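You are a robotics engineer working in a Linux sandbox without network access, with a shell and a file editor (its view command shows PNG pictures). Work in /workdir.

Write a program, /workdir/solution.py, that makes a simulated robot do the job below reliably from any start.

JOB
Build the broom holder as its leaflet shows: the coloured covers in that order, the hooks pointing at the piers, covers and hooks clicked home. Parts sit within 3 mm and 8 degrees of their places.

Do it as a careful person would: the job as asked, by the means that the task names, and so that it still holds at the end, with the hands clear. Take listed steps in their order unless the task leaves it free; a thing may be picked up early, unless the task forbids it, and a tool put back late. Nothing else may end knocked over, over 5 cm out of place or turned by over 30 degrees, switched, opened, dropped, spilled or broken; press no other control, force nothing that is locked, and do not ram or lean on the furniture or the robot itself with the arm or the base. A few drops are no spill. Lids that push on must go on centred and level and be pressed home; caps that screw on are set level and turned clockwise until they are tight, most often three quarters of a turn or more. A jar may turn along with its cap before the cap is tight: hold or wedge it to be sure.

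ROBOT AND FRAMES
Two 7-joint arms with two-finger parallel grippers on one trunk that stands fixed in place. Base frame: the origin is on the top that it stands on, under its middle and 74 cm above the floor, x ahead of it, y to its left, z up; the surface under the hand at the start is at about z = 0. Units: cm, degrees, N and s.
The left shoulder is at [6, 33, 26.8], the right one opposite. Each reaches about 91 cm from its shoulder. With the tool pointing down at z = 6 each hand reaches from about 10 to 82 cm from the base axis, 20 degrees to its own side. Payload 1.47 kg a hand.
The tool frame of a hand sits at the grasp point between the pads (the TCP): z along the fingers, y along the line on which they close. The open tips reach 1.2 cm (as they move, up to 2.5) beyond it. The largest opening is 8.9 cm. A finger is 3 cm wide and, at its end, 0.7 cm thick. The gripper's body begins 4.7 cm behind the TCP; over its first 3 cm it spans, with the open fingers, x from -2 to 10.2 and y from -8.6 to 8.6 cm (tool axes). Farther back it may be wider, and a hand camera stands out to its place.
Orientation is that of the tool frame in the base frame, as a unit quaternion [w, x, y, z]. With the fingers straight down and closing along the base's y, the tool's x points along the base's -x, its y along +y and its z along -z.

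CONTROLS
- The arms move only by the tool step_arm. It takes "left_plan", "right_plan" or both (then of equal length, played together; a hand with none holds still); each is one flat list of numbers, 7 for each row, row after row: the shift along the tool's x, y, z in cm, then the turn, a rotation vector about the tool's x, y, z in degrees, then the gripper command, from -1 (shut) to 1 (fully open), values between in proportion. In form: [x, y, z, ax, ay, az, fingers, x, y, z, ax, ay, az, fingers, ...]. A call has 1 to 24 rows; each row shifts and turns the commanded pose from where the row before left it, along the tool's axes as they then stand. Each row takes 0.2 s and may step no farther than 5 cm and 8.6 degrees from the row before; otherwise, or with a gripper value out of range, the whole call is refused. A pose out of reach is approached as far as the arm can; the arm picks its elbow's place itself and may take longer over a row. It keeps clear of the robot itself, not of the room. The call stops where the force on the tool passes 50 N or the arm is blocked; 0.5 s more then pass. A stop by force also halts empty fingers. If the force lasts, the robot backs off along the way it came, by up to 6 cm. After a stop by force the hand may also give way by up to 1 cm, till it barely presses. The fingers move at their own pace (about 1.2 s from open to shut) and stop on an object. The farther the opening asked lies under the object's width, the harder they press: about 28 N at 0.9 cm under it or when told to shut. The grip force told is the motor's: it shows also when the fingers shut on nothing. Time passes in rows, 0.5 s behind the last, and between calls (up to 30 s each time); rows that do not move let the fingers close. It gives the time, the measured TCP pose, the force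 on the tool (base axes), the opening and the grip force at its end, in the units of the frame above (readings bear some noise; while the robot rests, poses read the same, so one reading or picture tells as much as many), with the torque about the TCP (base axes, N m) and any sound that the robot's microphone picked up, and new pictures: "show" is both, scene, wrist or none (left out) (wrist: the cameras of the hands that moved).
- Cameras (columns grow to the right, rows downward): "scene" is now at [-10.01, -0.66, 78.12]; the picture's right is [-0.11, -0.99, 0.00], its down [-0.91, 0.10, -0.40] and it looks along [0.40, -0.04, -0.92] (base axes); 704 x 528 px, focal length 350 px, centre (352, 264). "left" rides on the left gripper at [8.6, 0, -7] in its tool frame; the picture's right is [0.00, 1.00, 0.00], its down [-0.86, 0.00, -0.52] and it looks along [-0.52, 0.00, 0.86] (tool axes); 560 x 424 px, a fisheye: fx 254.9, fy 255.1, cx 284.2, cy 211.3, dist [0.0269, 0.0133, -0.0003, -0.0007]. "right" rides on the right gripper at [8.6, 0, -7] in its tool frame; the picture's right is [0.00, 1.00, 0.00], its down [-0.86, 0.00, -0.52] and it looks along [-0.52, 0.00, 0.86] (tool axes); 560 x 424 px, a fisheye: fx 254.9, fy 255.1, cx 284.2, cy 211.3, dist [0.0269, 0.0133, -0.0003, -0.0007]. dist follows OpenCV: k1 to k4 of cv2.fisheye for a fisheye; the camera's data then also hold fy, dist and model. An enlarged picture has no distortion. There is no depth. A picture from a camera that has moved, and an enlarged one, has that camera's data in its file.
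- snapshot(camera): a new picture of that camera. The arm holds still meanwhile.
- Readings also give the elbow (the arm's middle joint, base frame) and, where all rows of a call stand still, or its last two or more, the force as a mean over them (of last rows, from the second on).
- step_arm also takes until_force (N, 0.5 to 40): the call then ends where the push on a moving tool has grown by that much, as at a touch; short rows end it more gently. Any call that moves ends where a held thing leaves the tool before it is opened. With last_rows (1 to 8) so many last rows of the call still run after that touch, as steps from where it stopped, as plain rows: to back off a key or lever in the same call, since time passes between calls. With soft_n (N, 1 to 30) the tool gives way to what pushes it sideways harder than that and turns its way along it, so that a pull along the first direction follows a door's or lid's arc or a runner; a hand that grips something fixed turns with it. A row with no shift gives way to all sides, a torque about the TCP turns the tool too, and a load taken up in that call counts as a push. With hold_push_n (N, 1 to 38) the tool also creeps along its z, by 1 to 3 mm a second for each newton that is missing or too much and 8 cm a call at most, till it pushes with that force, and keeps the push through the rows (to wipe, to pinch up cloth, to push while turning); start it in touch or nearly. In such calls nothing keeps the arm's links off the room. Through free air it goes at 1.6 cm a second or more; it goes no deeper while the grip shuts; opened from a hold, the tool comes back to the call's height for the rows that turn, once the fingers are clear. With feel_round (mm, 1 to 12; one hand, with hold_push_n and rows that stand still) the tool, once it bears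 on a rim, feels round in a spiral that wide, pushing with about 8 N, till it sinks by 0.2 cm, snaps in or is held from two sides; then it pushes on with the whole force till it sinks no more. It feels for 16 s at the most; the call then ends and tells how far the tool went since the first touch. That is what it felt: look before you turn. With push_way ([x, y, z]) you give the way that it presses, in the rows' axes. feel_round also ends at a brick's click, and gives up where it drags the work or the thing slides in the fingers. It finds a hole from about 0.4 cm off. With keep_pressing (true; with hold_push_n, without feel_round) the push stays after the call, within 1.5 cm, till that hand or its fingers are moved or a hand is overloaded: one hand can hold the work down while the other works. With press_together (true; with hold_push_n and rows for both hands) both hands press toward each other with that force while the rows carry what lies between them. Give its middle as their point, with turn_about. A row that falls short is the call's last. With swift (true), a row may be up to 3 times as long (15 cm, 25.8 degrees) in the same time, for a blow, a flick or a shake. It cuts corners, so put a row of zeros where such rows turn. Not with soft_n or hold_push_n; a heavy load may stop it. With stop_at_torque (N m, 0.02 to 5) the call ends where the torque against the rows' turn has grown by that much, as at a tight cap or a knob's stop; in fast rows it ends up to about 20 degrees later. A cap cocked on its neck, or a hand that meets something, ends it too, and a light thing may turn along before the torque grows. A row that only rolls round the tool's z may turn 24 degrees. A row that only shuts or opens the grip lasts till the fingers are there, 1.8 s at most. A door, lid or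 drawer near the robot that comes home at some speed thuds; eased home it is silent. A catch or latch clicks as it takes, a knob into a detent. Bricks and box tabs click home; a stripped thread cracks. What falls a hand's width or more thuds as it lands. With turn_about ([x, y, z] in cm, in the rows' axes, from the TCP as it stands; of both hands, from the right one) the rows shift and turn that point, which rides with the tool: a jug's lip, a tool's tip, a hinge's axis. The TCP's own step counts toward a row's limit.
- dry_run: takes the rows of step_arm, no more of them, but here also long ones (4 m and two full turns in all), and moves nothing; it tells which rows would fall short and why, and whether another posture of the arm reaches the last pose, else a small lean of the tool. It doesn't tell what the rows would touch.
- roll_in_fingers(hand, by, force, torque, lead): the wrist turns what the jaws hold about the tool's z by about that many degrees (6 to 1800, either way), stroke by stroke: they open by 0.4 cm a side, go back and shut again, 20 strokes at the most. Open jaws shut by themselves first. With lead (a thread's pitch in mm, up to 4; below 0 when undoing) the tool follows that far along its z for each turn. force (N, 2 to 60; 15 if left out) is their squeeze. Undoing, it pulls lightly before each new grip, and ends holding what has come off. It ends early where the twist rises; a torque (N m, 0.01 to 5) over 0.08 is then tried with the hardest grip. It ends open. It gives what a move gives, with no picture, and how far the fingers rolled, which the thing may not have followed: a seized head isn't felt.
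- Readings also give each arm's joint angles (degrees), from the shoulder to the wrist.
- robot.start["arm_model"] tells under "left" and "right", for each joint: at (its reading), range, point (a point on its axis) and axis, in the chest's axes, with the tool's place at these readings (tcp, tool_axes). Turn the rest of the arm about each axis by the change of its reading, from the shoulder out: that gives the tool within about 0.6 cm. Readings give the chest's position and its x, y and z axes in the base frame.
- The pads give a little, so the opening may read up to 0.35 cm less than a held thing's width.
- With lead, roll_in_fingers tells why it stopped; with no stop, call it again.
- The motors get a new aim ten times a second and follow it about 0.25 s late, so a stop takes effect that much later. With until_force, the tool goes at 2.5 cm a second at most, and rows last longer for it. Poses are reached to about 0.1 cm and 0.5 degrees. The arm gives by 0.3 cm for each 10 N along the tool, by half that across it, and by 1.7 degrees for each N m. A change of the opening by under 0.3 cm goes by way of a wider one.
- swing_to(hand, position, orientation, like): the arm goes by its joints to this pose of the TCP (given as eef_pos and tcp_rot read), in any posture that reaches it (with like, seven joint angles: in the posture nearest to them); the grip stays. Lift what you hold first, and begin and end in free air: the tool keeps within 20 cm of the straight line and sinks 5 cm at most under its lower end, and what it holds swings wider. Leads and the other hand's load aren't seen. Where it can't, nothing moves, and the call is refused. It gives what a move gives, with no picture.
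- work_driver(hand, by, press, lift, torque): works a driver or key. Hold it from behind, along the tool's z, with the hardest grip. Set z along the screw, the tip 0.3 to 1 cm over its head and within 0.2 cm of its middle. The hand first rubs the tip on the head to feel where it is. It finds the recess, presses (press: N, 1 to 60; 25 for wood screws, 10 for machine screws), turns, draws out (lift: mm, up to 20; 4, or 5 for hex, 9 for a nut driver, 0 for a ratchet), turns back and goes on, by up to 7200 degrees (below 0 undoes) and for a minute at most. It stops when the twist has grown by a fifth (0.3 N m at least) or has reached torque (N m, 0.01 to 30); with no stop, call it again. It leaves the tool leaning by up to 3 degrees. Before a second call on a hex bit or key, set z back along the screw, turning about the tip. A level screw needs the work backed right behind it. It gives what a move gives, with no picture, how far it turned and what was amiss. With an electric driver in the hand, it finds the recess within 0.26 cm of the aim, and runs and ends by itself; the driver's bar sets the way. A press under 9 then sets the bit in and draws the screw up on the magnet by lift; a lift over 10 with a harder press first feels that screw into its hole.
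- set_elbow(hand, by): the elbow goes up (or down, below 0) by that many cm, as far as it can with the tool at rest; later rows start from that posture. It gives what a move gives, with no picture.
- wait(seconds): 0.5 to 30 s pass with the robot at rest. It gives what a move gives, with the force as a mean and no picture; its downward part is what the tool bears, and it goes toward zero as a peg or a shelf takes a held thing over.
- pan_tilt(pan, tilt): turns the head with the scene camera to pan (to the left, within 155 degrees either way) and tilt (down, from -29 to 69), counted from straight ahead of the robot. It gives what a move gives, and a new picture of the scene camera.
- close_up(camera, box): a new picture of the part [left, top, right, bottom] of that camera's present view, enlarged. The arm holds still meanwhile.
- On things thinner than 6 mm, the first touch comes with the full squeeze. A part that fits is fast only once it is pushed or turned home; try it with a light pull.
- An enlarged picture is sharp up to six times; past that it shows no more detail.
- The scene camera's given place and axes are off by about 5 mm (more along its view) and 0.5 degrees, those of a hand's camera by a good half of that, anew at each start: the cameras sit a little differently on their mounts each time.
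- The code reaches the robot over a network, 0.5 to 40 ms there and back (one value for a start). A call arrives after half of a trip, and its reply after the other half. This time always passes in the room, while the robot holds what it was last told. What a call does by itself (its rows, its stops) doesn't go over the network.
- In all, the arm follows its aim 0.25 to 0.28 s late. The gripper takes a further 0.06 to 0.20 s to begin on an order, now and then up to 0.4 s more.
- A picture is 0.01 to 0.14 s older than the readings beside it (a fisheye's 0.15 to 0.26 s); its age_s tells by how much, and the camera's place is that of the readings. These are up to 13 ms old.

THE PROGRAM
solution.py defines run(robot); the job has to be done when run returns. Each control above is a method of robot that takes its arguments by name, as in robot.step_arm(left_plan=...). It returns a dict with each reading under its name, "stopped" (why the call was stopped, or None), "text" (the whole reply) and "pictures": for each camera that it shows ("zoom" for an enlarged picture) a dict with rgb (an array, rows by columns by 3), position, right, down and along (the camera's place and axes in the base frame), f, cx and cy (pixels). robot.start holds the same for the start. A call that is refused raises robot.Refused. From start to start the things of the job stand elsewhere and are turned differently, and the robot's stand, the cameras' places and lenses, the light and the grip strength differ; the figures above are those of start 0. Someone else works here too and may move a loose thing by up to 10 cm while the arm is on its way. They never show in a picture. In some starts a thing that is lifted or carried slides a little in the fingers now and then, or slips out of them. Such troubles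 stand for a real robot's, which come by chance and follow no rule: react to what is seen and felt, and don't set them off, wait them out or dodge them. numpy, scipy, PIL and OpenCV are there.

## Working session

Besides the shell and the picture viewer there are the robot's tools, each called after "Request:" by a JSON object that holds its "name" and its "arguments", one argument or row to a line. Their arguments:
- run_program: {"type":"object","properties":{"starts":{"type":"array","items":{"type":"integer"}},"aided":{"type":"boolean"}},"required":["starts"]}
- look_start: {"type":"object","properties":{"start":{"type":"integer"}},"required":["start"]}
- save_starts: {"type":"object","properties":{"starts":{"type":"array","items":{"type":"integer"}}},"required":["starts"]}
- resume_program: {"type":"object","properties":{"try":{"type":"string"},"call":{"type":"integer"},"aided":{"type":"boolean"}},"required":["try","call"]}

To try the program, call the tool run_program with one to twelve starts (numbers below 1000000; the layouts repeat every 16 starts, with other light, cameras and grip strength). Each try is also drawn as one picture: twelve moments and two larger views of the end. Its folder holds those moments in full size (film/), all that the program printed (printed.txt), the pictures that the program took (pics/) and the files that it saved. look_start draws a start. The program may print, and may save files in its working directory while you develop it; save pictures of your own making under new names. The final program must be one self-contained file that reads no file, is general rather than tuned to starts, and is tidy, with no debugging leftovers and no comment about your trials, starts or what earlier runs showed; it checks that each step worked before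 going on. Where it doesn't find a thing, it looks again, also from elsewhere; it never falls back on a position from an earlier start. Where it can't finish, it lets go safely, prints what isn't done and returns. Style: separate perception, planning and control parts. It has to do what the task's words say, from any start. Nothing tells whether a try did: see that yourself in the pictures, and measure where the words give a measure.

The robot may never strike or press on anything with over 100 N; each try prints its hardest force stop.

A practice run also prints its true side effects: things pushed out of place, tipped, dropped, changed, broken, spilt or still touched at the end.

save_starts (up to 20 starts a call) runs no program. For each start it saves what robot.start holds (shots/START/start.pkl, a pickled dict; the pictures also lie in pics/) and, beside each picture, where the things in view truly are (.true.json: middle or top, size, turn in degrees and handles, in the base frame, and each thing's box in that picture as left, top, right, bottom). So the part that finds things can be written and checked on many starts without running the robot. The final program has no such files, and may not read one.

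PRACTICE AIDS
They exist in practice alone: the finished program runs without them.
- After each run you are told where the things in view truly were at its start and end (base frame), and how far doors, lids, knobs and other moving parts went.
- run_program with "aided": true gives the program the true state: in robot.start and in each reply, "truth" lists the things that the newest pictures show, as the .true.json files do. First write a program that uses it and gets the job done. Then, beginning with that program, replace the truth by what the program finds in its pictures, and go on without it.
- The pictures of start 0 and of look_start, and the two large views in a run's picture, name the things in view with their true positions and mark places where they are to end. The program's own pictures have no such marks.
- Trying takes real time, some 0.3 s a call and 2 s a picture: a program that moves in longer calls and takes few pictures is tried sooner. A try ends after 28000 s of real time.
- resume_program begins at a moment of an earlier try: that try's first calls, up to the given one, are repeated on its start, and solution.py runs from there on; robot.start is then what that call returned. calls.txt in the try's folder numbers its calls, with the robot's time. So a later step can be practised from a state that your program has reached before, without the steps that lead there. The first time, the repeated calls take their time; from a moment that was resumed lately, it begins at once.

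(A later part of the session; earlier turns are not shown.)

```bash
cd /workdir; cat src/h_control.py; cat dev/debug.py; cat dev/sum.sh
```

```text
# --------------------------------------------------------------------------
# Control: the two hands
# --------------------------------------------------------------------------

class Setback(Exception):
    """A step did not work out; the robot is at rest and may try again."""


class Slip(Setback):
    """A part left the fingers; its pose tells where it is likely to have landed."""

    def __init__(self, part):
        super().__init__(f'the {part.name} slipped out of the fingers')
        self.part = part


class Link:
    """The connection to the robot: keeps the newest readings and counts the clicks heard."""

    def __init__(self, robot):
        self.robot, self.readings = robot, dict(robot.start)
        self.clicks = 0  # the parts that snapped home, less those that popped out again

    def call(self, control, **arguments):
        reply = getattr(self.robot, control)(**arguments)
        self.readings.update(reply)
        for line in reply['text'].lower().splitlines():
            if line.startswith('heard'):
                self.clicks += line.count('snap') - line.count('pop')
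        return reply


class Hand:
    """One arm with its gripper and camera."""

    FULL_WIDTH = 8.9

    def __init__(self, link, name):
        self.link, self.name = link, name
        start = link.robot.start
        self.arm = Arm(start, name)
        self.side = np.sign(self.arm.foot[1])
        picture = start['pictures'].get(name) or link.call('snapshot', camera=name)['pictures'][name]
        self.camera = HandCamera(picture, self.tool)
        self.aim, self.opening = self.tool, self.FULL_WIDTH
        self.load, self.held_width = None, 0.0  # the part that is held, with its pose in the tool's frame
        self.trail = []  # the poses and postures from which the hand has travelled on
        self.at_rest = True

    def reading(self, what):
        return self.link.readings[f'{self.name}_{what}']

    @property
    def tool(self):
        w, x, y, z = self.reading('tcp_rot')
        return frame(*Rotation.from_quat([x, y, z, w]).as_matrix().T, self.reading('eef_pos'))

    @property
    def posture(self):
        return np.array(self.reading('joint angles'), float)

    @property
    def width(self):
        return round(float(np.clip(self.reading('grip_width'), 0, self.FULL_WIDTH)), 1)

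    def riders(self):
        """Points on everything that moves with the tool."""
        held = [solid.corners for solid in self.load.solids] if self.load else []
        return np.vstack([finger_points(self.width), PALM_POINTS] + held)

    def rest(self):
        if not self.at_rest:
            self.link.call('wait', seconds=0.8)
            self.at_rest = True

    def check_load(self):
        """Raise a slip if the fingers no longer hold their part."""
        if self.load and self.width < self.held_width - 0.15:
            self.rest()
            self.held_width = self.width
            if self.width < 0.4:
                part, self.load, self.aim = self.load, None, self.tool
                fall = max(carry(self.tool, part.middle)[2] - 2.5, 0)
                raise Slip(Part(part.kind, shift(0, 0, -fall) @ self.tool @ part.pose, part.colour))

    def move(self, control, **arguments):
        """Make a call that moves the hand; tells why it was stopped, if so."""
        stopped = self.link.call(control, **arguments)['stopped']
        self.at_rest = False
        self.check_load()
        return stopped

    def plan(self, steps):
        """The argument that gives these steps (shift and turn in tool axes) as rows."""
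        command = 2 * self.opening / self.FULL_WIDTH - 1
        return {f'{self.name}_plan': [float(value) for step in steps for value in (*step, command)]}

    def set_opening(self, width):
        width = float(np.clip(width, 0, self.FULL_WIDTH))
        if width != self.opening:
            self.opening = width
            self.move('step_arm', **self.plan([np.zeros(6)]))

    def glide(self, goal, pace=2.0, **options):
        """Move straight to a pose at this pace (cm a row); tells why it stopped short, if so."""
        start, (distance, angle) = self.aim, gap(goal, self.aim)
        count = int(np.ceil(max(distance / pace, angle / 6, 1)))
        move, steps = difference(goal, start), []
        for k in range(count):
            axes = nudge(start, move * k / count)[:3, :3]
            steps.append(np.concatenate([move[:3] @ axes, move[3:] @ axes]) / count)
        for first in range(0, count, 24):
            stopped = self.move('step_arm', **self.plan(steps[first:first + 24]), **options)
            if stopped:
                share = (self.tool[:3, 3] - start[:3, 3]) @ move[:3] / max(distance, 1e-3) ** 2
                self.aim = nudge(start, move * share)
                return stopped
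        self.aim = goal
        return None

    def can_glide(self, goals):
        """Whether the robot itself finds straight moves through these poses in reach."""
        steps = [(difference(b, a).reshape(2, 3) @ a[:3, :3]).ravel() for a, b in zip([self.aim, *goals], goals)]
        return 'fall short' not in self.link.call('dry_run', **self.plan(steps))['text']

    def swing(self, goal, posture=None):
        """Go by the joints, which is the most exact way; tells whether the hand got there."""
        x, y, z, w = Rotation.from_matrix(goal[:3, :3]).as_quat()
        like = self.posture if posture is None else posture
        try:
            stopped = self.move('swing_to', hand=self.name, position=goal[:3, 3].tolist(),
                                orientation=[float(w), float(x), float(y), float(z)], like=like.tolist())
        except self.link.robot.Refused:
            return False
        arrived = not stopped and gap(self.tool, goal)[0] < 1.0
        self.aim = goal if arrived else self.tool
        return arrived

    def travel(self, goal, posture, obstacles):
        """Go to a pose in a posture, round the obstacles; tells whether the hand got there."""
        start = self.posture
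        for route in itertools.islice(self.arm.routes(start, posture, obstacles, self.riders()), 3):
            way = [leg for a, b in zip([start] + route, route) for leg in self.arm.legs(a, b)]
            poses = list(self.arm.forward(np.array(way))[2][:-1]) + [goal]
            for pose, leg in zip(poses, way):
                here = self.tool, self.posture
                if not self.swing(pose, leg):
                    break
                self.trail.append(here)
            else:
                return True
            if np.abs(self.posture - start).max() > 2:
                return False
        return False

    def retreat(self, obstacles):
        """If the arm is hemmed in, go back the way it came till it is free; tells whether it moved."""
        moved = False
        while self.trail and not next(self.arm.routes(self.posture, self.arm.hub(0, 0), obstacles, self.riders()), None):
            moved |= self.swing(*self.trail.pop())
        return moved

    def view(self, point=None, radius=None):
        """A whole picture, in which the load is only a screen, or an enlarged one of this radius round a point."""
        self.rest()
        screens = finger_solids(self.width) + PALM[:1]
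        if point is None:
            picture = self.link.call('snapshot', camera=self.name)['pictures'][self.name]
            screens += self.load.solids if self.load else []
        else:
            local = carry(inverse(self.tool @ self.camera.mount), point)
            half = np.clip(self.camera.lens.f[0] * np.arctan(radius / np.linalg.norm(local)), 47, 170)
            middle = np.clip(self.camera.lens.project(local), half, self.camera.size - half)
            box = np.concatenate([middle - half, middle + half]).tolist()
            picture = self.link.call('close_up', camera=self.name, box=box)['pictures']['zoom']
        self.check_load()
        return View(picture, self.tool, self.camera, placed(screens, self.tool))


# ---- development wrappers (not part of the final program)
import pickle,time,traceback
np.set_printoptions(precision=2,suppress=True,linewidth=200)
LOG=dict(views=[],events=[]); T0=time.time(); TAG=['']; TRACE=open('trace.txt','w'); DEPTH=[0]; FITS=[]
def say(*a): print(f'[{time.time()-T0:4.0f} c{Link.n} v{len(LOG["views"])}]'+' '*DEPTH[0],*[round(float(x),2) if isinstance(x,float) else x for x in a],file=TRACE,flush=True)
Link.n=0; LIMIT=[1100,3000]
_call=Link.call
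def call(self,control,**kw):
    try: r=_call(self,control,**kw)
    except self.robot.Refused as e:
        say('REFUSED',control,kw.get('hand'),np.round(kw.get('position',0),1),str(e)[:200]); raise
    Link.n+=1; self.last=r
    if Link.n>LIMIT[0] or time.time()-T0>LIMIT[1]: LIMIT[:]=1e9,1e9; raise KeyboardInterrupt('watchdog')
    if control=='dry_run' and Link.n<80: say('DRY',list(r))
    for l in r['text'].splitlines():
        if l.lower().startswith('heard'): say('   ',l)
    if r.get('stopped'):
        h=kw.get('hand') or ('left' if 'left_plan' in kw else 'right')
        soft='as much as was asked' in r['stopped']
        say('    touch' if soft else '    STOPPED '+r['stopped'][:200],control,kw.get('until_force'),np.array(r[h+'_eef_pos']),'F',r[h+'_contact_force'])
    return r
Link.call=call
_view=Hand.view
def view(self,point=None,radius=None):
    v=_view(self,point,radius); pic=self.link.last['pictures']; pic=pic.get('zoom') or pic[self.name]
    v.index=len(LOG['views']); v.hand=self.name
    LOG['views'].append(dict(pic={k:x for k,x in pic.items() if k!='rgb'},png=cv2.imencode('.png',pic['rgb'])[1],hand=self.name,tool=v.tool,offset=np.zeros(3),width=self.width,point=point,tag=TAG[0],call=Link.n,truth=self.link.last.get('truth')))
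    return v
Hand.view=view
_can=Hand.can_glide
def can(self,goals):
    ok=_can(self,goals)
    if not ok: say('  cannot glide',self.name,goals[0][:3,3],'head %.0f tilt %.0f'%(heading(goals[0][:3,0]),tilt_of(goals[0])),self.link.last['text'][28:130].replace('\n',' '))
    return ok
Hand.can_glide=can
_travel=Hand.travel
def travel(self,goal,*a):
    ok=_travel(self,goal,*a)
    if not ok: say('  no travel',self.name,goal[:3,3])
    return ok
Hand.travel=travel
def state(w):
    return dict(rail=w.rail,leaflet=w.leaflet,trays=list(w.trays or []),cloths=[c.corners for c in w.cloths],loose=[(p.kind.name,p.pose,p.colour) for p in w.loose],fitted=[(p.kind.name,p.pose,p.colour) for p in w.fitted])
def dump(job):
    LOG['hands']={h.name:dict(mount=h.camera.mount,hue=h.camera.table_hue,offset=np.zeros(3)) for h in job.hands}
    LOG['start']={k:v for k,v in job.link.robot.start.items() if k!='pictures'}
    pickle.dump(LOG,open('log.pkl','wb'))
_fit=fit_shape
NAMES={AXLE:'axle',ROLLER:'roller',COVER:'cover',HOOK:'hook',RAIL:'rail',RAIL_HOLES:'holes'}
def fit_shape(views,shape,T,*a,**k):
    r=_fit(views,shape,T,*a,**k); FITS.append((NAMES.get(shape),[v.index for v in views],T,r[0],float(r[1]))); return r
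def show(x):
    if isinstance(x,Hand): return x.name
    if isinstance(x,Part): return f'{x.name}@{x.middle.round(1)}'
    if isinstance(x,Kind): return x.name
    if isinstance(x,Grip): return f'grip(w{x.width} c{x.cost:.2f})'
    if isinstance(x,np.ndarray):
        if x.shape==(4,4): return f'T{x[:3,3].round(2)}'
        if x.shape==(3,4,4): return f'at{x[1][:3,3].round(2)} tilt{tilt_of(x[1]):.0f}'
        return str(x.round(2))
    if isinstance(x,(tuple,list)): return ' '.join(show(y) for y in x)
    if isinstance(x,(float,np.floating)): return f'{x:.2f}'
    return str(x) if isinstance(x,(str,bool,np.bool_,int)) else ''
def traced(cls,name,enter=False,after=None):
    f=getattr(cls,name)
    def g(self,*a,**k):
        old=TAG[0]; n=len(LOG['events']); TAG[0]=f'{name}{n}'; ev=dict(name=name,tag=TAG[0],before=state(self.world),call=Link.n,load=[(h.load.kind.name,h.load.pose) for h in self.hands if h.load]); LOG['events'].append(ev); m=len(FITS); args=show(a)
        if enter: say(f'{name}#{n}',args); DEPTH[0]+=1
        try:
            r=f(self,*a,**k)
        except Setback as e:
            say(f'{name}#{n} SETBACK',e,[round(x[4],2) for x in FITS[m:][-3:]]); raise
        finally:
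            TAG[0]=old; DEPTH[0]-=enter; ev['fits']=FITS[m:][-60:]; ev['after']=state(self.world)
        if after or not enter: say(f'{name}#{n}','->' if enter else args+' ->',after(self,a,r,FITS[m:],ev) if after else show(r))
        return r
    setattr(cls,name,g)
def lastfit(self,a,r,F,ev): return f'{show(r) if not isinstance(r,np.ndarray) else ""} d{difference(F[-1][3],F[-1][2]).round(2)} share {F[-1][4]:.2f}'
def moved(self,a,r,F,ev): return f'd{difference(r@F[-1][3],F[-1][3])[[0,1,5]].round(2)} share {F[-1][4]:.2f}'
def loaded(self,a,r,F,ev):
    h=a[0]; return f'd{difference(h.tool@h.load.pose,h.tool@ev["load"][0][1]).round(2)} share {F[0][4]:.2f}/{max(f[4] for f in F):.2f} n{len(F)} w{h.width} tilt{tilt_of(h.tool):.0f}'
def stock(self,a,r,F,ev):
    w=self.world; return f'rail {w.rail[:3,3].round(2)} {heading(w.rail[:3,0]):.1f} {w.order} '+str({k.name:sum(p.kind is k for p in w.loose) for k in STEPS})
def found(self,a,r,F,ev):
    n=len(ev['before']['loose']); return show(self.world.loose[n:])+str([round(float(p.pose[2,2]),2) for p in self.world.loose[n:]])+f' best {max([f[4] for f in F],default=0):.2f}'
traced(Scout,'survey',True,stock); traced(Scout,'inspect',False,found)
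for n in ('approach','bring','push'): traced(Job,n)
for n in ('pick','insert','put_down','press','fetch','look_for','check_all'): traced(Job,n,True)
traced(Job,'confirm',False,moved); traced(Scout,'sight_rail',False,moved); traced(Job,'sight_load',False,loaded); traced(Job,'sits_home',False,lastfit)
_init=Job.__init__
def init(self,robot): _init(self,robot); Job.last=self
Job.__init__=init
_run=run
def run(robot):
    try: _run(robot)
    except KeyboardInterrupt: say('WATCHDOG')
    except Exception: say(traceback.format_exc()); raise
    finally:
        job=Job.last; say('END clicks',job.link.clicks,'fitted',len(job.world.fitted),'t',job.link.readings['t']); dump(job)
#!/bin/sh
# summary of the newest run of these starts
for s in "$@"; do d=$(ls -d /workdir/runs/*_start$s | tail -1); echo "== $d"; grep -h "SETBACK\|STOPPED\|WATCHDOG\|Traceback\|Error\|END\|survey.*->\|press#\|put_down#\|look_for#\|pop\|thud" $d/trace.txt | cut -c1-170 | head -${N:-25}
echo "  refused $(grep -c REFUSED $d/trace.txt) notravel $(grep -c 'no travel' $d/trace.txt) noglide $(grep -c 'cannot glide' $d/trace.txt) inspects $(grep -c inspect# $d/trace.txt) pushes $(grep -c push# $d/trace.txt)"; done
```

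```bash
cd /workdir; cat src/f_arms.py src/i_scout.py
```

```text
# --------------------------------------------------------------------------
# Planning 1: arm postures and collision-free routes
# --------------------------------------------------------------------------

class Obstacles:
    """The table top and some solids on it."""

    def __init__(self, solids):
        self.solids = list(solids)
        self.boxes = [(solid.corners.min(0), solid.corners.max(0)) for solid in self.solids]

    def clearance(self, points, most, table=True):
        """The free distance round each point, told up to the given most."""
        flat = points.reshape(-1, 3)
        free = np.minimum(flat[:, 2], most) if table else np.full(len(flat), float(most))
        lowest, highest = flat.min(0) - most, flat.max(0) + most
        for solid, (low, high) in zip(self.solids, self.boxes):
            if (low < highest).all() and (high > lowest).all():
                near = np.flatnonzero(((flat > low - most) & (flat < high + most)).all(1))
                if len(near):
                    free[near] = np.minimum(free[near], solid.clearance(flat[near]))
        return free.reshape(points.shape[:-1])

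    def least(self, poses, points, most, table=True):
        """For each pose, the least clearance of these points that ride on it."""
        world = points @ poses[:, :3, :3].transpose(0, 2, 1) + poses[:, None, :3, 3]
        return self.clearance(world, most, table).min(1)


class Arm:
    """Kinematics of one arm, worked for many postures at once."""

    LEVER = 25.0
    WRIST_RADIUS = 4.6

    def __init__(self, start, name):
        model, chest = start['arm_model'][name], frame(*start['chest axes'], start['chest position'])
        self.rest, self.limits = np.array(model['at']), np.array(model['range'])
        self.points = carry(chest, model['point'])
        self.axes = unit(np.array(model['axis']) @ chest[:3, :3].T)
        self.tool = chest @ frame(*model['tool_axes'], model['tcp'])
        self.foot = self.points[0] * [1, 1, 0]
        x, y, _ = self.foot
        self.column = [drum(6.5, 0, 1.4, x, y, corners=16), drum(4.9, 0, 32, x, y, corners=16)]
        self.seeds = np.array([[swivel, -20, -swivel, 120, twist, bend, roll] for roll in (-120, 0, 120)
                               for swivel, twist, bend in ((0, 0, 75), (35, 70, 75), (-35, -70, 75), (0, 150, -40))], float)

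    def forward(self, postures):
        """Each joint's point and axis, and the tool's pose."""
        n = len(postures)
        R, t = np.tile(np.eye(3), (n, 1, 1)), np.zeros((n, 3))
        points, axes = np.empty((n, 7, 3)), np.empty((n, 7, 3))
        angles = np.radians(postures - self.rest)[:, :, None, None]
        for i, (point, axis) in enumerate(zip(self.points, self.axes)):
            points[:, i], axes[:, i] = R @ point + t, R @ axis
            K = np.cross(np.eye(3), axis)
            R = R @ (np.eye(3) + np.sin(angles[:, i]) * K + (1 - np.cos(angles[:, i])) * (K @ K))
            t = points[:, i] - R @ point
        moved = np.tile(np.eye(4), (n, 1, 1))
        moved[:, :3, :3], moved[:, :3, 3] = R, t
        return points, axes, moved @ self.tool

    def solve(self, poses, postures, steps=14, tidy=0.0):
        """Postures near the given ones that reach the poses, and whether they do.

        With tidy, the spare freedom is used to straighten the elbow and to leave the joints' ends.
        """
        q = np.array(postures, float)
        low, high = self.limits[:, 0] + 3, self.limits[:, 1] - 3
        for step in range(steps):
            points, axes, tools = self.forward(q)
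            spin = poses[..., :3, :3] @ tools[:, :3, :3].transpose(0, 2, 1)
            sine = 0.5 * (spin - spin.transpose(0, 2, 1))[:, [2, 0, 1], [1, 2, 0]]
            angle = np.arctan2(np.linalg.norm(sine, axis=1), 0.5 * (np.trace(spin, axis1=1, axis2=2) - 1))
            error = np.hstack([poses[..., :3, 3] - tools[:, :3, 3], self.LEVER * angle[:, None] * unit(sine + 1e-12)])
            J = np.concatenate([np.cross(axes, tools[:, None, :3, 3] - points), self.LEVER * axes], 2)
            back = J @ np.linalg.inv(J.transpose(0, 2, 1) @ J + 1.5 * np.eye(6))
            change = np.degrees(back @ error[..., None])
            if tidy and step < steps - 6:
                wish = -tidy * q * [0, 0, 1, 0, 0.3, 0, 0] + np.clip(q, low + 18, high - 18) - q
                change += wish[..., None] - back @ (J.transpose(0, 2, 1) @ wish[..., None])
            change = change[..., 0]
            q = np.clip(q + change / np.maximum(1, np.abs(change).max(1, keepdims=True) / 30), low, high)
        return q, np.linalg.norm(error, axis=1) < 0.08

    def link_centres(self, postures):
        """Centres of spheres that cover the elbow, the forearm and the wrist, and the tool's pose."""
        points, axes, tools = self.forward(postures)
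        elbow, wrist = points[:, 3], points[:, 4]
        forearm = axes[:, 4] * np.sign(((elbow - wrist) * axes[:, 4]).sum(1))[:, None]
        behind = [tools[:, :3, 3] - back * tools[:, :3, 2] for back in (17.0, 21.0, 25.0)]
        centres = [elbow] + [wrist + t * forearm for t in (32, 24, 16, 8, 0)] + behind
        return np.stack(centres, 1), tools

    def link_clearance(self, postures, obstacles, most=4.0):
        centres, _ = self.link_centres(postures)
        return obstacles.clearance(centres, most + self.WRIST_RADIUS).min(1) - self.WRIST_RADIUS

    def strain(self, postures):
        """How awkward each posture is."""
        slack = np.minimum(postures - self.limits[:, 0], self.limits[:, 1] - postures)
        near_end = (np.maximum(0, 1 - slack / 18) ** 2).sum(1)
        stretched = np.maximum(0, 1 - (postures[:, 3] - self.limits[3, 0]) / 40)
        return np.abs(postures) @ [0.002, 0, 0.01, 0, 0.004, 0, 0.001] + 2 * near_end + stretched

    def reach(self, paths, now, obstacles):
        """For each list of tool poses: the best postures that follow it (or None), and their cost."""
        paths = np.array(paths)
        seeds = np.tile(np.vstack([now, self.seeds]), (len(paths), 1, 1))
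        wrists = paths[:, 0, :3, 3] - 25 * paths[:, 0, :3, 2] - self.foot
        seeds[:, 1:, 0] += np.sign(self.axes[0, 2]) * heading(wrists.T)[:, None]
        owner = np.repeat(np.arange(len(paths)), seeds.shape[1])
        q, good = self.solve(paths[owner, 0], seeds.reshape(-1, 7), steps=30, tidy=0.3)
        owner, postures = owner[good], q[good][:, None]
        for k in range(1, paths.shape[1]):
            if len(owner):
                q, good = self.solve(paths[owner, k], postures[:, -1], steps=10)
                good &= np.abs(q - postures[:, -1]).max(1) < 45
                owner, postures = owner[good], np.concatenate([postures, q[:, None]], 1)[good]
        best, costs = [None] * len(paths), np.full(len(paths), np.inf)
        if len(owner):
            flat = postures.reshape(-1, 7)
            free = self.link_clearance(flat, obstacles).reshape(len(owner), -1).min(1)
            cost = self.strain(flat).reshape(len(owner), -1).max(1) + 0.5 * (4 - free)
            cost += 0.002 * np.abs(postures[:, -1] - now).max(1) + np.where(free < 2.0, np.inf, 0)
            for k in np.argsort(-cost):
                if np.isfinite(cost[k]):
                    best[owner[k]], costs[owner[k]] = postures[k], cost[k]
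        return best, costs

    def clearance(self, postures, obstacles, riders, most=4.0):
        """The least clearance of the links and of the points that ride on the tool."""
        tools = self.forward(postures)[2]
        return np.minimum(self.link_clearance(postures, obstacles, most), obstacles.least(tools, riders, most))

    def clear_between(self, a, b, obstacles, riders):
        """Whether the joints may go straight from a to b: with 1.5 cm to spare, or nearly as much as at the ends."""
        share = np.linspace(0, 1, int(np.abs(b - a).max() / 3) + 6)[:, None]
        postures = a + share * (b - a)
        free = self.clearance(postures, obstacles, riders)
        tcp = self.forward(postures)[2][:, :3, 3]
        need = [free[end] - 0.3 + 0.15 * np.linalg.norm(tcp - tcp[end], axis=1) for end in (0, -1)]
        return (free >= np.minimum(1.5, np.minimum(*need))).all()

    def above(self, posture):
        """Postures like this one with the tool drawn up into free air."""
        tool = self.forward(posture[None])[2][0]
        outward = (tool[:3, 3] - self.foot) * [1, 1, 0]
        radius = np.linalg.norm(outward)
        moves = [unit(outward) * (np.clip(radius, 26, far) - radius) + Z * max(height - tool[2, 3], 3)
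                 for height, far in ((19, 58), (27, 42))]
        q, good = self.solve(np.array([shift(*move) @ tool for move in moves]), [posture] * len(moves))
        return list(q[good])

    @staticmethod
    def hub(swivel, roll):
        """A posture with the hand drawn in, high above the table."""
        return np.array([swivel, -25, 0, 125, 0, 80, roll], float)

    def routes(self, a, b, obstacles, riders):
        """Lists of postures that lead from a to b clear of the obstacles, the simplest first."""
        known = {}

        def clear(p, q):
            key = (p.tobytes(), q.tobytes())
            if key not in known:
                known[key] = self.clear_between(p, q, obstacles, riders)
            return known[key]

        if clear(a, b):
            yield [b]
        ups, downs = ([[]] + [[q] for q in self.above(end)] for end in (a, b))
        hubs = [[]] + [[self.hub(swivel, (a[6] + b[6]) / 2)] for swivel in ((a[0] + b[0]) / 2, 0, -45)]
        for hub, up, down in itertools.product(hubs, ups, downs):
            way = [a] + up + hub + down + [b]
            if len(way) > 2 and all(clear(p, q) for p, q in zip(way, way[1:])):
                yield way[1:]

    def legs(self, a, b):
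        """The way from a to b, cut into legs on which the tool keeps near a straight line."""
        tcp = self.forward(np.array([a, (a + b) / 2, b]))[2][:, :3, 3]
        bow = tcp[1] - (tcp[0] + tcp[2]) / 2
        if np.linalg.norm(bow) < 12 and tcp[1, 2] > min(tcp[0, 2], tcp[2, 2]) - 3:
            return [b]
        return self.legs(a, (a + b) / 2) + self.legs((a + b) / 2, b)


# --------------------------------------------------------------------------
# Control 2: getting about and looking
# --------------------------------------------------------------------------

class Scout:
    """Moves the hands through free air, one at a time, and keeps the knowledge of the table up to date."""

    # Camera place, heading and lean of the left hand's wide views; the right hand's are their mirror image.
    SURVEY = ((22, 47, 32, 140, 13), (38, 52, 33, 60, 13), (42, 32, 33, 0, 13),
              (42, 8, 35, -15, 25), (22, 24, 32, -140, 13), (22, 3, 33, -160, 13))
    ASIDE = ((0, 0, 0), (-2, 4, -3), (1, -4, -4), (-4, 0, 2))

    def __init__(self, robot):
        self.link = Link(robot)
        self.hands = [Hand(self.link, name) for name in ('left', 'right')]
        self.world = World(HEAD_STAND + [solid for hand in self.hands for solid in hand.arm.column])
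        self.busy, self.calibrated, self.surveys = list(self.hands), False, 0

    # ---- getting about

    def rise(self, hand):
        """Lift the hand straight up to its travelling height."""
        lowest = carry(hand.tool, hand.riders())[:, 2].min()
        if lowest < CRUISE - 1.5:
            hand.glide(shift(0, 0, CRUISE - lowest) @ hand.aim)

    def go(self, hand, goal, posture=None):
        """Bring a hand to a pose in free air, with the other hand out of its way; tells whether it got there."""
        for other in [other for other in self.busy if other is not hand]:
            self.park(other)
        self.busy = [hand]
        return self.fly(hand, goal, posture)

    def fly(self, hand, goal, posture=None):
        self.rise(hand)
        if posture is None:
            posture = next((q for _, _, (q,) in in_reach(hand, [[goal]], [0.0], self.world)), None)
        air = airspace(self.world)
        return posture is not None and (hand.travel(goal, posture, air) or hand.retreat(air) and hand.travel(goal, posture, air))

    def park(self, hand):
        for x, y in ((14, 72), (22, 68), (30, 62)):
            if self.fly(hand, shift(x, hand.side * y, 30) @ facing_down(hand.side * 80)):
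                break
        self.busy = [other for other in self.busy if other is not hand]

    def look(self, hand, point, radius, count, distance=20.0, taken=(), without=None):
        """Views of a point from several sides: enlarged to a radius round it, or whole if that is None."""
        views = []
        for _ in range(count):
            for pose, posture in itertools.islice(look_poses(hand, self.world, point, distance, [*taken, *views], without), 6):
                if self.go(hand, pose, posture):
                    views.append(hand.view(point, radius) if radius else hand.view())
                    break
        return views

    def nearest_first(self, point):
        """The hands, with the one first that is better placed for a point."""
        return sorted(self.hands, key=lambda hand: np.linalg.norm(point - hand.arm.foot) - 25 * (hand in self.busy))

    # ---- finding things

    def wide_views(self, hand):
        """Whole pictures of the hand's side of the table, from other places at each survey."""
        views, aside = [], self.ASIDE[(self.surveys - 1) % len(self.ASIDE)]
        for x, y, z, camera_heading, lean in self.SURVEY:
            place = np.array([x, hand.side * y, z]) + aside
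            if self.go(hand, camera_at(hand, place, facing_down(hand.side * camera_heading, lean))):
                views.append(hand.view())
        return views

    def rail_views(self, hand):
        """Enlarged views of the rail from all sides."""
        views = []
        for x in (0, -8, 8, 0):
            views += self.look(hand, carry(self.world.rail, (x, 0, PLATE_Z)), 14, 1, 26.0, views)
        return views

    def first_survey(self):
        """Find the leaflet, the rail and the trays, and fit the cameras to them; gives the wide views."""
        world, wide, taken = self.world, [], []
        for hand in self.hands:
            views = self.wide_views(hand)
            learn_table_hue(views)
            if not wide:
                top = TopView(views, world.fixtures)
                world.leaflet, world.rail = seen(find_leaflet(top), 'leaflet'), seen(find_rail(top), 'rail')
            wide += views
            taken.append(views + self.rail_views(hand))
            starts = [align_rail([view], world.rail, 2.0)[:1] for view in taken[-1]]
            (world.rail,), share = calibrate(taken[-1], [RAIL], [world.rail], starts)
            if share < 0.55:
                raise Setback('the rail does not match its pictures')
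        trays = seen(find_trays(TopView(wide, world.tall_things())), 'trays')
        for views in taken:
            (world.rail, *trays), _ = calibrate(views, [RAIL, *TRAYS], [world.rail, *trays])
        self.calibrated = True
        return wide

    def survey(self):
        """Look over the whole table with both hands, and find everything anew."""
        world = self.world
        self.surveys += 1
        views = [view for hand in self.hands for view in self.wide_views(hand)] if self.calibrated else self.first_survey()
        world.leaflet = fit_shape(views, LEAFLET, world.leaflet, level_doubt(1, 0.05, 2), (0.8, 0.4, 0.2))[0]
        world.order = world.order or seen(read_leaflet(views, world.leaflet), 'order of the covers')
        top = TopView(views, world.tall_things())
        world.rail, share = align_rail(views, world.rail, 1.0, world.on_rail())
        if share < 0.45:
            world.rail = seen(find_rail(top), 'rail')
        world.trays = seen(find_trays(top), 'trays')
        world.take_stock(top)
        self.complete_stock(top)

    def complete_stock(self, top):
        """Look closely at the places where the parts may be that are still lacking."""
        world = self.world
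        for material in MATERIALS:
            for spot in world.hiding_places(top, material) if world.sought(material) else ():
                if world.sought(material) and not any(solid.clearance(spot) < 1.8 for solid in world.lying()):
                    self.inspect(spot, material)

    def inspect(self, point, material):
        """Look at a spot from all sides, and note the lacking parts of this material that lie there."""
        world, views = self.world, []
        for hand in self.nearest_first(point):
            if len(views) < 3:
                views += self.look(hand, point, 5.5, 4 - len(views), taken=views)
        if len(views) > 1 and world.sought(material):
            for kind, T in find_parts(views, world.sought(material), MATERIALS[material][0], point, world.near(point, 10)):
                world.add(Part(kind, T, material * (kind is COVERS)))
                if not world.sought(material):
                    break

    def sight_rail(self, hand):
        """Measure where the rail is now; gives the move by which it was off."""
        world = self.world
        rail, share = align_rail([hand.view()], world.rail, 0.8, world.on_rail())
        if share < 0.45:
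            views = self.look(hand, world.rail[:3, 3], None, 3, 30.0)
            world.rail = seen(find_rail(TopView(views, world.tall_things())), 'rail')
            raise Setback('the rail was not where it had been')
        move, world.rail = rail @ inverse(world.rail), rail
        return move

    def begin(self):
        """Draw both hands up and back, away from the leaflet."""
        for hand in self.hands:
            x, y, z = hand.tool[:3, 3]
            hand.glide(shift(min(38 - x, 0), 0, max(29 - z, 0)) @ hand.aim, 4.0)


def seen(finding, name):
    if finding is None:
        raise Setback(f'the {name} could not be made out')
    return finding
```

```bash
cd /workdir; for s in 224 225 226; do echo == $s; grep -n "SETBACK" runs/014_start$s/trace.txt | head -3 | cut -c1-150; done; n=$(grep -n SETBACK runs/014_start224/trace.txt | head -1 | cut -d: -f1); sed -n "1,$((n+25))p" runs/014_start224/trace.txt | cut -c1-190 | grep -v inspect# 
```

```text
== 224
113:[ 496 c298 v74]  insert#37 SETBACK the axle did not go in [0.8, 0.79, 0.77]
115:[ 496 c298 v74]  bring#67 SETBACK there is no way to bring the axle to its place []
116:[ 496 c298 v74]  put_down#66 SETBACK there is no way to bring the axle to its place []
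== 225
90:[ 399 c227 v59]  bring#54 SETBACK there is no way to bring the roller to its place []
91:[ 399 c227 v59]  insert#53 SETBACK there is no way to bring the roller to its place []
117:[ 404 c227 v59]  bring#56 SETBACK there is no way to bring the roller to its place []
== 226
2:[  51 c33 v10]  survey#0 SETBACK the rail does not match its pictures [0.24, 0.27, 0.35]
4:[ 110 c68 v20]  survey#1 SETBACK the rail does not match its pictures [0.13, 0.16, 0.22]
74:[ 538 c312 v85]  bring#64 SETBACK there is no way to bring the roller to its place []
[   2 c2 v0] survey#0 
[ 250 c122 v36]  REFUSED swing_to right [ 17.  -35.7  13.2] it found no way there; nothing moved
[ 251 c123 v36]  REFUSED swing_to right [ 17.  -35.7  13.2] it found no way there; nothing moved
[ 251 c123 v36]    no travel right [ 17.03 -35.71  13.18]
[ 271 c137 v40] survey#0 -> rail [27.2 -5.2 -0. ] -91.4 ['red', 'yellow', 'green', 'blue'] {'axle': 4, 'roller': 4, 'cover': 4, 'hook': 5}
[ 271 c137 v40] fetch#6 axle
[ 283 c142 v40]  approach#7 axle@[18.3 35.1  2.8]  -> left grip(w0.8 c0.52) at[18.88 35.35  5.13] tilt30
[ 283 c142 v40]  pick#8 axle@[18.3 35.1  2.8] left grip(w0.8 c0.52) at[18.88 35.35  5.13] tilt30
[ 285 c144 v41]   confirm#9 left axle@[18.3 35.1  2.8] -> d[ 0.14 -0.03 -0.13] share 0.86
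[ 293 c148 v41] insert#10 left
[ 297 c150 v41]  bring#11 left  -> T[28.86  5.77  2.  ]
[ 299 c152 v42]  sight_load#12 left -> d[-0.07 -0.61  0.39 -9.45 -0.5  -0.04] share 0.61/0.73 n26 w0.8 tilt30
[ 302 c154 v42]  bring#13 left  -> T[28.86  5.77  2.  ]
[ 305 c156 v43]  sight_load#14 left -> d[-0.01  0.   -0.03 -0.15  0.22  0.05] share 0.72/0.72 n1 w0.8 tilt40
[ 306 c157 v44]  sight_rail#15 left -> d[ 0.07 -0.04 -0.17] share 0.80
[ 310 c159 v44]      touch step_arm 4.0 [28.87  6.41  7.79] F [0.4, 0.2, 0.3]
[ 311 c160 v44]      touch step_arm 7.0 [28.87  6.43  7.79] F [0.1, 0.3, 1.1]
[ 313 c161 v44]      touch step_arm 10.0 [28.87  6.44  7.79] F [0.3, 0.8, 2.0]
[ 313 c161 v44]  push#16 left T[28.86  6.38  6.31] False -> 1.48
[ 316 c163 v45]  sight_load#17 left 3.20 -> d[-0.01  0.    0.55 -0.18  0.09 -0.  ] share 0.45/0.65 n27 w0.8 tilt40
[ 321 c166 v46]  sight_rail#18 left -> d[ 0.03  0.05 -0.09] share 0.82
[ 323 c168 v46]      touch step_arm 4.0 [28.99  6.38  7.78] F [-0.1, 0.0, 1.1]
[ 324 c169 v46]      touch step_arm 7.0 [28.92  6.44  7.81] F [-1.0, 0.5, 1.1]
[ 326 c170 v46]      touch step_arm 10.0 [28.93  6.45  7.81] F [-0.7, 2.0, 1.8]
[ 326 c170 v46]  push#19 left T[28.91  6.42  5.76] False -> 2.05
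[ 328 c172 v47]  sight_load#20 left 3.20 -> d[ -0.01  -0.48   0.62 -10.67   0.26  -0.17] share 0.65/0.77 n27 w0.8 tilt39
[ 332 c175 v48]  sight_rail#21 left -> d[ 0.02 -0.06  0.12] share 0.87
[ 334 c177 v48]      touch step_arm 4.0 [29.24  5.92  7.73] F [-0.1, 0.8, -1.1]
[ 335 c178 v48]      touch step_arm 7.0 [29.25  5.95  7.66] F [0.2, 0.5, 1.2]
[ 337 c179 v48]      touch step_arm 10.0 [29.27  5.95  7.66] F [0.2, 0.3, 0.6]
[ 337 c179 v48]  push#22 left T[29.07  6.24  5.29] False -> 2.37
[ 339 c181 v49]  sight_load#23 left 3.20 -> d[ 0.    0.01 -1.24  0.06  0.09  0.  ] share 0.73/0.81 n2 w0.8 tilt29
[ 342 c184 v50]  sight_rail#24 left -> d[-0.02  0.02 -0.04] share 0.82
[ 344 c186 v50]      touch step_arm 4.0 [28.71  6.29  7.62] F [-0.4, -0.8, 0.1]
[ 345 c187 v50]      touch step_arm 7.0 [28.72  6.29  7.62] F [-0.7, 0.7, 1.0]
[ 346 c188 v50]      touch step_arm 10.0 [28.73  6.28  7.6 ] F [-0.2, -0.8, 0.3]
[ 346 c188 v50]  push#25 left T[28.71  6.24  6.53] False -> 1.07
[ 348 c190 v51]  sight_load#26 left 3.20 -> d[ 0.01  0.01  0.03  0.12 -0.16 -0.08] share 0.66/0.67 n2 w0.8 tilt29
[ 352 c193 v52]  sight_rail#27 left -> d[-0.01  0.02  0.02] share 0.81
[ 353 c195 v52]      touch step_arm 4.0 [29.    6.53  7.66] F [-0.2, -0.2, 0.8]
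[ 355 c196 v52]      touch step_arm 7.0 [29.01  6.52  7.65] F [-0.2, 0.2, 1.2]
[ 357 c197 v52]      touch step_arm 10.0 [29.04  6.49  7.65] F [-0.4, 1.1, 2.1]
[ 357 c197 v52]  push#28 left T[28.95  6.41  6.51] False -> 1.14
[ 359 c199 v53]  sight_load#29 left 3.20 -> d[ 0.   -0.03  0.   -0.28 -0.05 -0.  ] share 0.64/0.66 n2 w0.8 tilt29
[ 363 c202 v54]  sight_rail#30 left -> d[ 0.01 -0.01 -0.  ] share 0.82
[ 366 c204 v54]      touch step_arm 4.0 [28.83  6.17  7.58] F [0.7, 0.6, 0.8]
[ 367 c205 v54]      touch step_arm 7.0 [28.82  6.17  7.56] F [0.7, 0.0, 0.9]
[ 370 c206 v54]      touch step_arm 10.0 [28.84  6.16  6.54] F [-0.8, 1.9, -1.5]
[ 370 c206 v54]  push#31 left T[28.79  6.11  6.51] False -> 0.03
[ 375 c210 v55]  sits_home#32  axle@[-11.    1.4   4.4] -> True d[-0.06  0.01  0.04 -0.13 -0.25  0.01] share 0.79
[ 375 c210 v55] fetch#33 axle
[ 380 c213 v55]  approach#34 axle@[18.3 30.7  2.8]  -> left grip(w0.8 c0.52) at[18.94 30.71  5.13] tilt30
[ 380 c213 v55]  pick#35 axle@[18.3 30.7  2.8] left grip(w0.8 c0.52) at[18.94 30.71  5.13] tilt30
[ 382 c215 v56]   confirm#36 left axle@[18.3 30.7  2.8] -> d[ 0.07 -0.07 -0.01] share 0.88
[ 389 c219 v56] insert#37 left
[ 392 c221 v56]  bring#38 left  -> T[28.77 -2.25  2.  ]
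[ 394 c223 v57]  sight_load#39 left -> d[-0.01  0.36 -0.12  6.39 -0.39 -0.02] share 0.59/0.70 n26 w0.8 tilt30
[ 396 c225 v57]  bring#40 left  -> T[28.77 -2.25  2.  ]
[ 399 c227 v58]  sight_load#41 left -> d[-0.01 -0.04  0.02 -0.34 -0.28  0.13] share 0.68/0.68 n1 w0.8 tilt24
[ 400 c228 v59]  sight_rail#42 left -> d[-0.08  0.07  0.02] share 0.82
[ 403 c230 v59]      touch step_arm 4.0 [28.86 -2.45  7.81] F [-0.4, 0.3, 1.6]
[ 404 c231 v59]      touch step_arm 7.0 [28.85 -2.45  7.8 ] F [0.1, 0.5, 1.5]
[ 405 c232 v59]      touch step_arm 10.0 [28.85 -2.45  7.8 ] F [-0.6, 0.9, 1.3]
[ 405 c232 v59]  push#43 left T[28.87 -2.48  6.84] False -> 0.96
[ 408 c234 v60]  sight_load#44 left 3.20 -> d[-0.43  1.25  0.48 20.81  6.43 -0.24] share 0.61/0.69 n27 w0.8 tilt24
[ 412 c237 v61]  sight_rail#45 left -> d[ 0.02 -0.    0.07] share 0.76
[ 415 c239 v61]      touch step_arm 4.0 [28.8  -2.13  7.72] F [0.5, 0.1, 0.7]
[ 416 c240 v61]      touch step_arm 7.0 [28.79 -2.13  7.72] F [0.3, 0.1, 1.1]
[ 418 c241 v61]      touch step_arm 10.0 [28.79 -2.13  7.72] F [-0.1, 0.8, 1.3]
[ 418 c241 v61]  push#46 left T[28.8  -2.07  6.67] False -> 1.05
[ 420 c243 v62]  sight_load#47 left 3.20 -> d[ 0.03 -0.08  0.2  -1.47 -0.52  0.03] share 0.73/0.73 n2 w0.8 tilt3
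[ 424 c246 v63]  sight_rail#48 left -> d[-0.02 -0.04 -0.01] share 0.80
[ 425 c248 v63]      touch step_arm 4.0 [28.97 -2.24  7.76] F [0.1, 0.2, 1.4]
[ 427 c249 v63]      touch step_arm 7.0 [28.99 -2.24  7.77] F [0.2, -0.4, 0.2]
[ 428 c250 v63]      touch step_arm 10.0 [29.   -2.22  7.76] F [-0.8, -0.5, 1.1]
[ 428 c250 v63]  push#49 left T[28.96 -2.14  6.47] False -> 1.29
[ 430 c252 v64]  sight_load#50 left 3.20 -> d[-0.01  0.02 -0.12  0.63  0.16 -0.01] share 0.75/0.75 n2 w0.8 tilt4
[ 434 c255 v65]  sight_rail#51 left -> d[-0.01 -0.01  0.04] share 0.75
[ 436 c257 v65]      touch step_arm 4.0 [28.61 -2.15  7.75] F [-0.1, 0.3, 1.3]
[ 437 c258 v65]      touch step_arm 7.0 [28.62 -2.17  7.75] F [-0.4, -0.7, 0.3]
[ 439 c259 v65]      touch step_arm 10.0 [28.61 -2.19  7.75] F [-0.5, 0.2, 0.9]
[ 439 c259 v65]  push#52 left T[28.6  -2.12  6.59] False -> 1.16
[ 441 c261 v66]  sight_load#53 left 3.20 -> d[ 0.01 -0.06 -0.07  0.63  0.33 -0.01] share 0.73/0.75 n2 w0.8 tilt3
[ 445 c264 v67]  sight_rail#54 left -> d[-0.    0.01  0.05] share 0.82
[ 448 c266 v67]      touch step_arm 4.0 [28.82 -1.96  7.71] F [-0.2, 1.0, -0.2]
[ 449 c267 v67]      touch step_arm 7.0 [28.83 -1.93  7.71] F [0.1, 0.3, 1.0]
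[ 451 c268 v67]      touch step_arm 10.0 [28.82 -1.93  7.71] F [-0.2, 0.2, 0.6]
[ 451 c268 v67]  push#55 left T[28.81 -1.85  6.65] False -> 1.06
[ 454 c270 v68]  sight_load#56 left 3.20 -> d[ 0.01 -0.03  0.05  0.65  0.09 -0.01] share 0.75/0.75 n2 w0.8 tilt3
[ 459 c273 v69]  sight_rail#57 left -> d[ 0.03  0.01 -0.03] share 0.77
[ 461 c275 v69]      touch step_arm 4.0 [28.67 -2.12  7.7 ] F [-0.2, 0.3, -0.1]
[ 463 c276 v69]      touch step_arm 7.0 [28.68 -2.13  7.7 ] F [-0.5, 1.2, 1.3]
[ 464 c277 v69]      touch step_arm 10.0 [28.68 -2.15  7.7 ] F [0.5, 0.2, 0.0]
[ 464 c277 v69]  push#58 left T[28.65 -2.06  6.6 ] False -> 1.10
[ 468 c279 v70]  sight_load#59 left 3.20 -> d[ 0.01 -0.04  0.01 -0.28 -0.15  0.01] share 0.79/0.79 n2 w0.8 tilt2
[ 473 c282 v71]  sight_rail#60 left -> d[-0.02  0.01  0.01] share 0.82
[ 476 c284 v71]      touch step_arm 4.0 [28.65 -1.78  7.69] F [-0.7, 1.6, 0.2]
[ 477 c285 v71]      touch step_arm 7.0 [28.67 -1.8   7.69] F [0.5, 0.0, 0.6]
[ 479 c286 v71]      touch step_arm 10.0 [28.68 -1.81  7.69] F [-0.7, 0.9, 0.7]
[ 479 c286 v71]  push#61 left T[28.63 -1.74  6.6 ] False -> 1.09
[ 482 c288 v72]  sight_load#62 left 3.20 -> d[ 0.04 -0.13  0.05 -0.76 -0.26  0.01] share 0.70/0.72 n2 w0.8 tilt2
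[ 487 c291 v73]  sight_rail#63 left -> d[ 0.04 -0.02  0.05] share 0.80
[ 489 c293 v73]      touch step_arm 4.0 [28.83 -2.05  7.72] F [0.9, 0.8, 0.6]
[ 491 c294 v73]      touch step_arm 7.0 [28.84 -2.06  7.72] F [0.1, 1.0, 1.0]
[ 492 c295 v73]      touch step_arm 10.0 [28.83 -2.06  7.71] F [0.1, 0.4, 0.3]
[ 492 c295 v73]  push#64 left T[28.81 -1.99  6.55] False -> 1.16
[ 495 c297 v74]  sight_load#65 left 3.20 -> d[-0.01 -0.03  0.02 -0.3   0.26  0.01] share 0.79/0.79 n2 w0.8 tilt3
[ 496 c298 v74]  insert#37 SETBACK the axle did not go in [0.8, 0.79, 0.77]
[ 496 c298 v74] put_down#66 left 
[ 496 c298 v74]  bring#67 SETBACK there is no way to bring the axle to its place []
[ 496 c298 v74]  put_down#66 SETBACK there is no way to bring the axle to its place []
[ 496 c298 v74] put_down#68 left 
[ 496 c298 v74]  bring#69 SETBACK there is no way to bring the axle to its place []
[ 496 c298 v74]  put_down#68 SETBACK there is no way to bring the axle to its place []
[ 496 c298 v74] put_down#70 left 
[ 496 c298 v74]  bring#71 SETBACK there is no way to bring the axle to its place []
[ 496 c298 v74]  put_down#70 SETBACK there is no way to bring the axle to its place []
[ 496 c298 v74] put_down#72 left 
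[ 496 c298 v74]  bring#73 SETBACK there is no way to bring the axle to its place []
[ 496 c298 v74]  put_down#72 SETBACK there is no way to bring the axle to its place []
[ 496 c298 v74] put_down#74 left 
[ 496 c298 v74]  bring#75 SETBACK there is no way to bring the axle to its place []
[ 496 c298 v74]  put_down#74 SETBACK there is no way to bring the axle to its place []
[ 496 c298 v74] put_down#76 left 
[ 496 c298 v74]  bring#77 SETBACK there is no way to bring the axle to its place []
[ 496 c298 v74]  put_down#76 SETBACK there is no way to bring the axle to its place []
[ 496 c298 v74] put_down#78 left 
[ 496 c298 v74]  bring#79 SETBACK there is no way to bring the axle to its place []
[ 496 c298 v74]  put_down#78 SETBACK there is no way to bring the axle to its place []
[ 496 c298 v74] put_down#80 left 
[ 496 c298 v74]  bring#81 SETBACK there is no way to bring the axle to its place []
[ 496 c298 v74]  put_down#80 SETBACK there is no way to bring the axle to its place []
[ 496 c298 v74] put_down#82 left 
```

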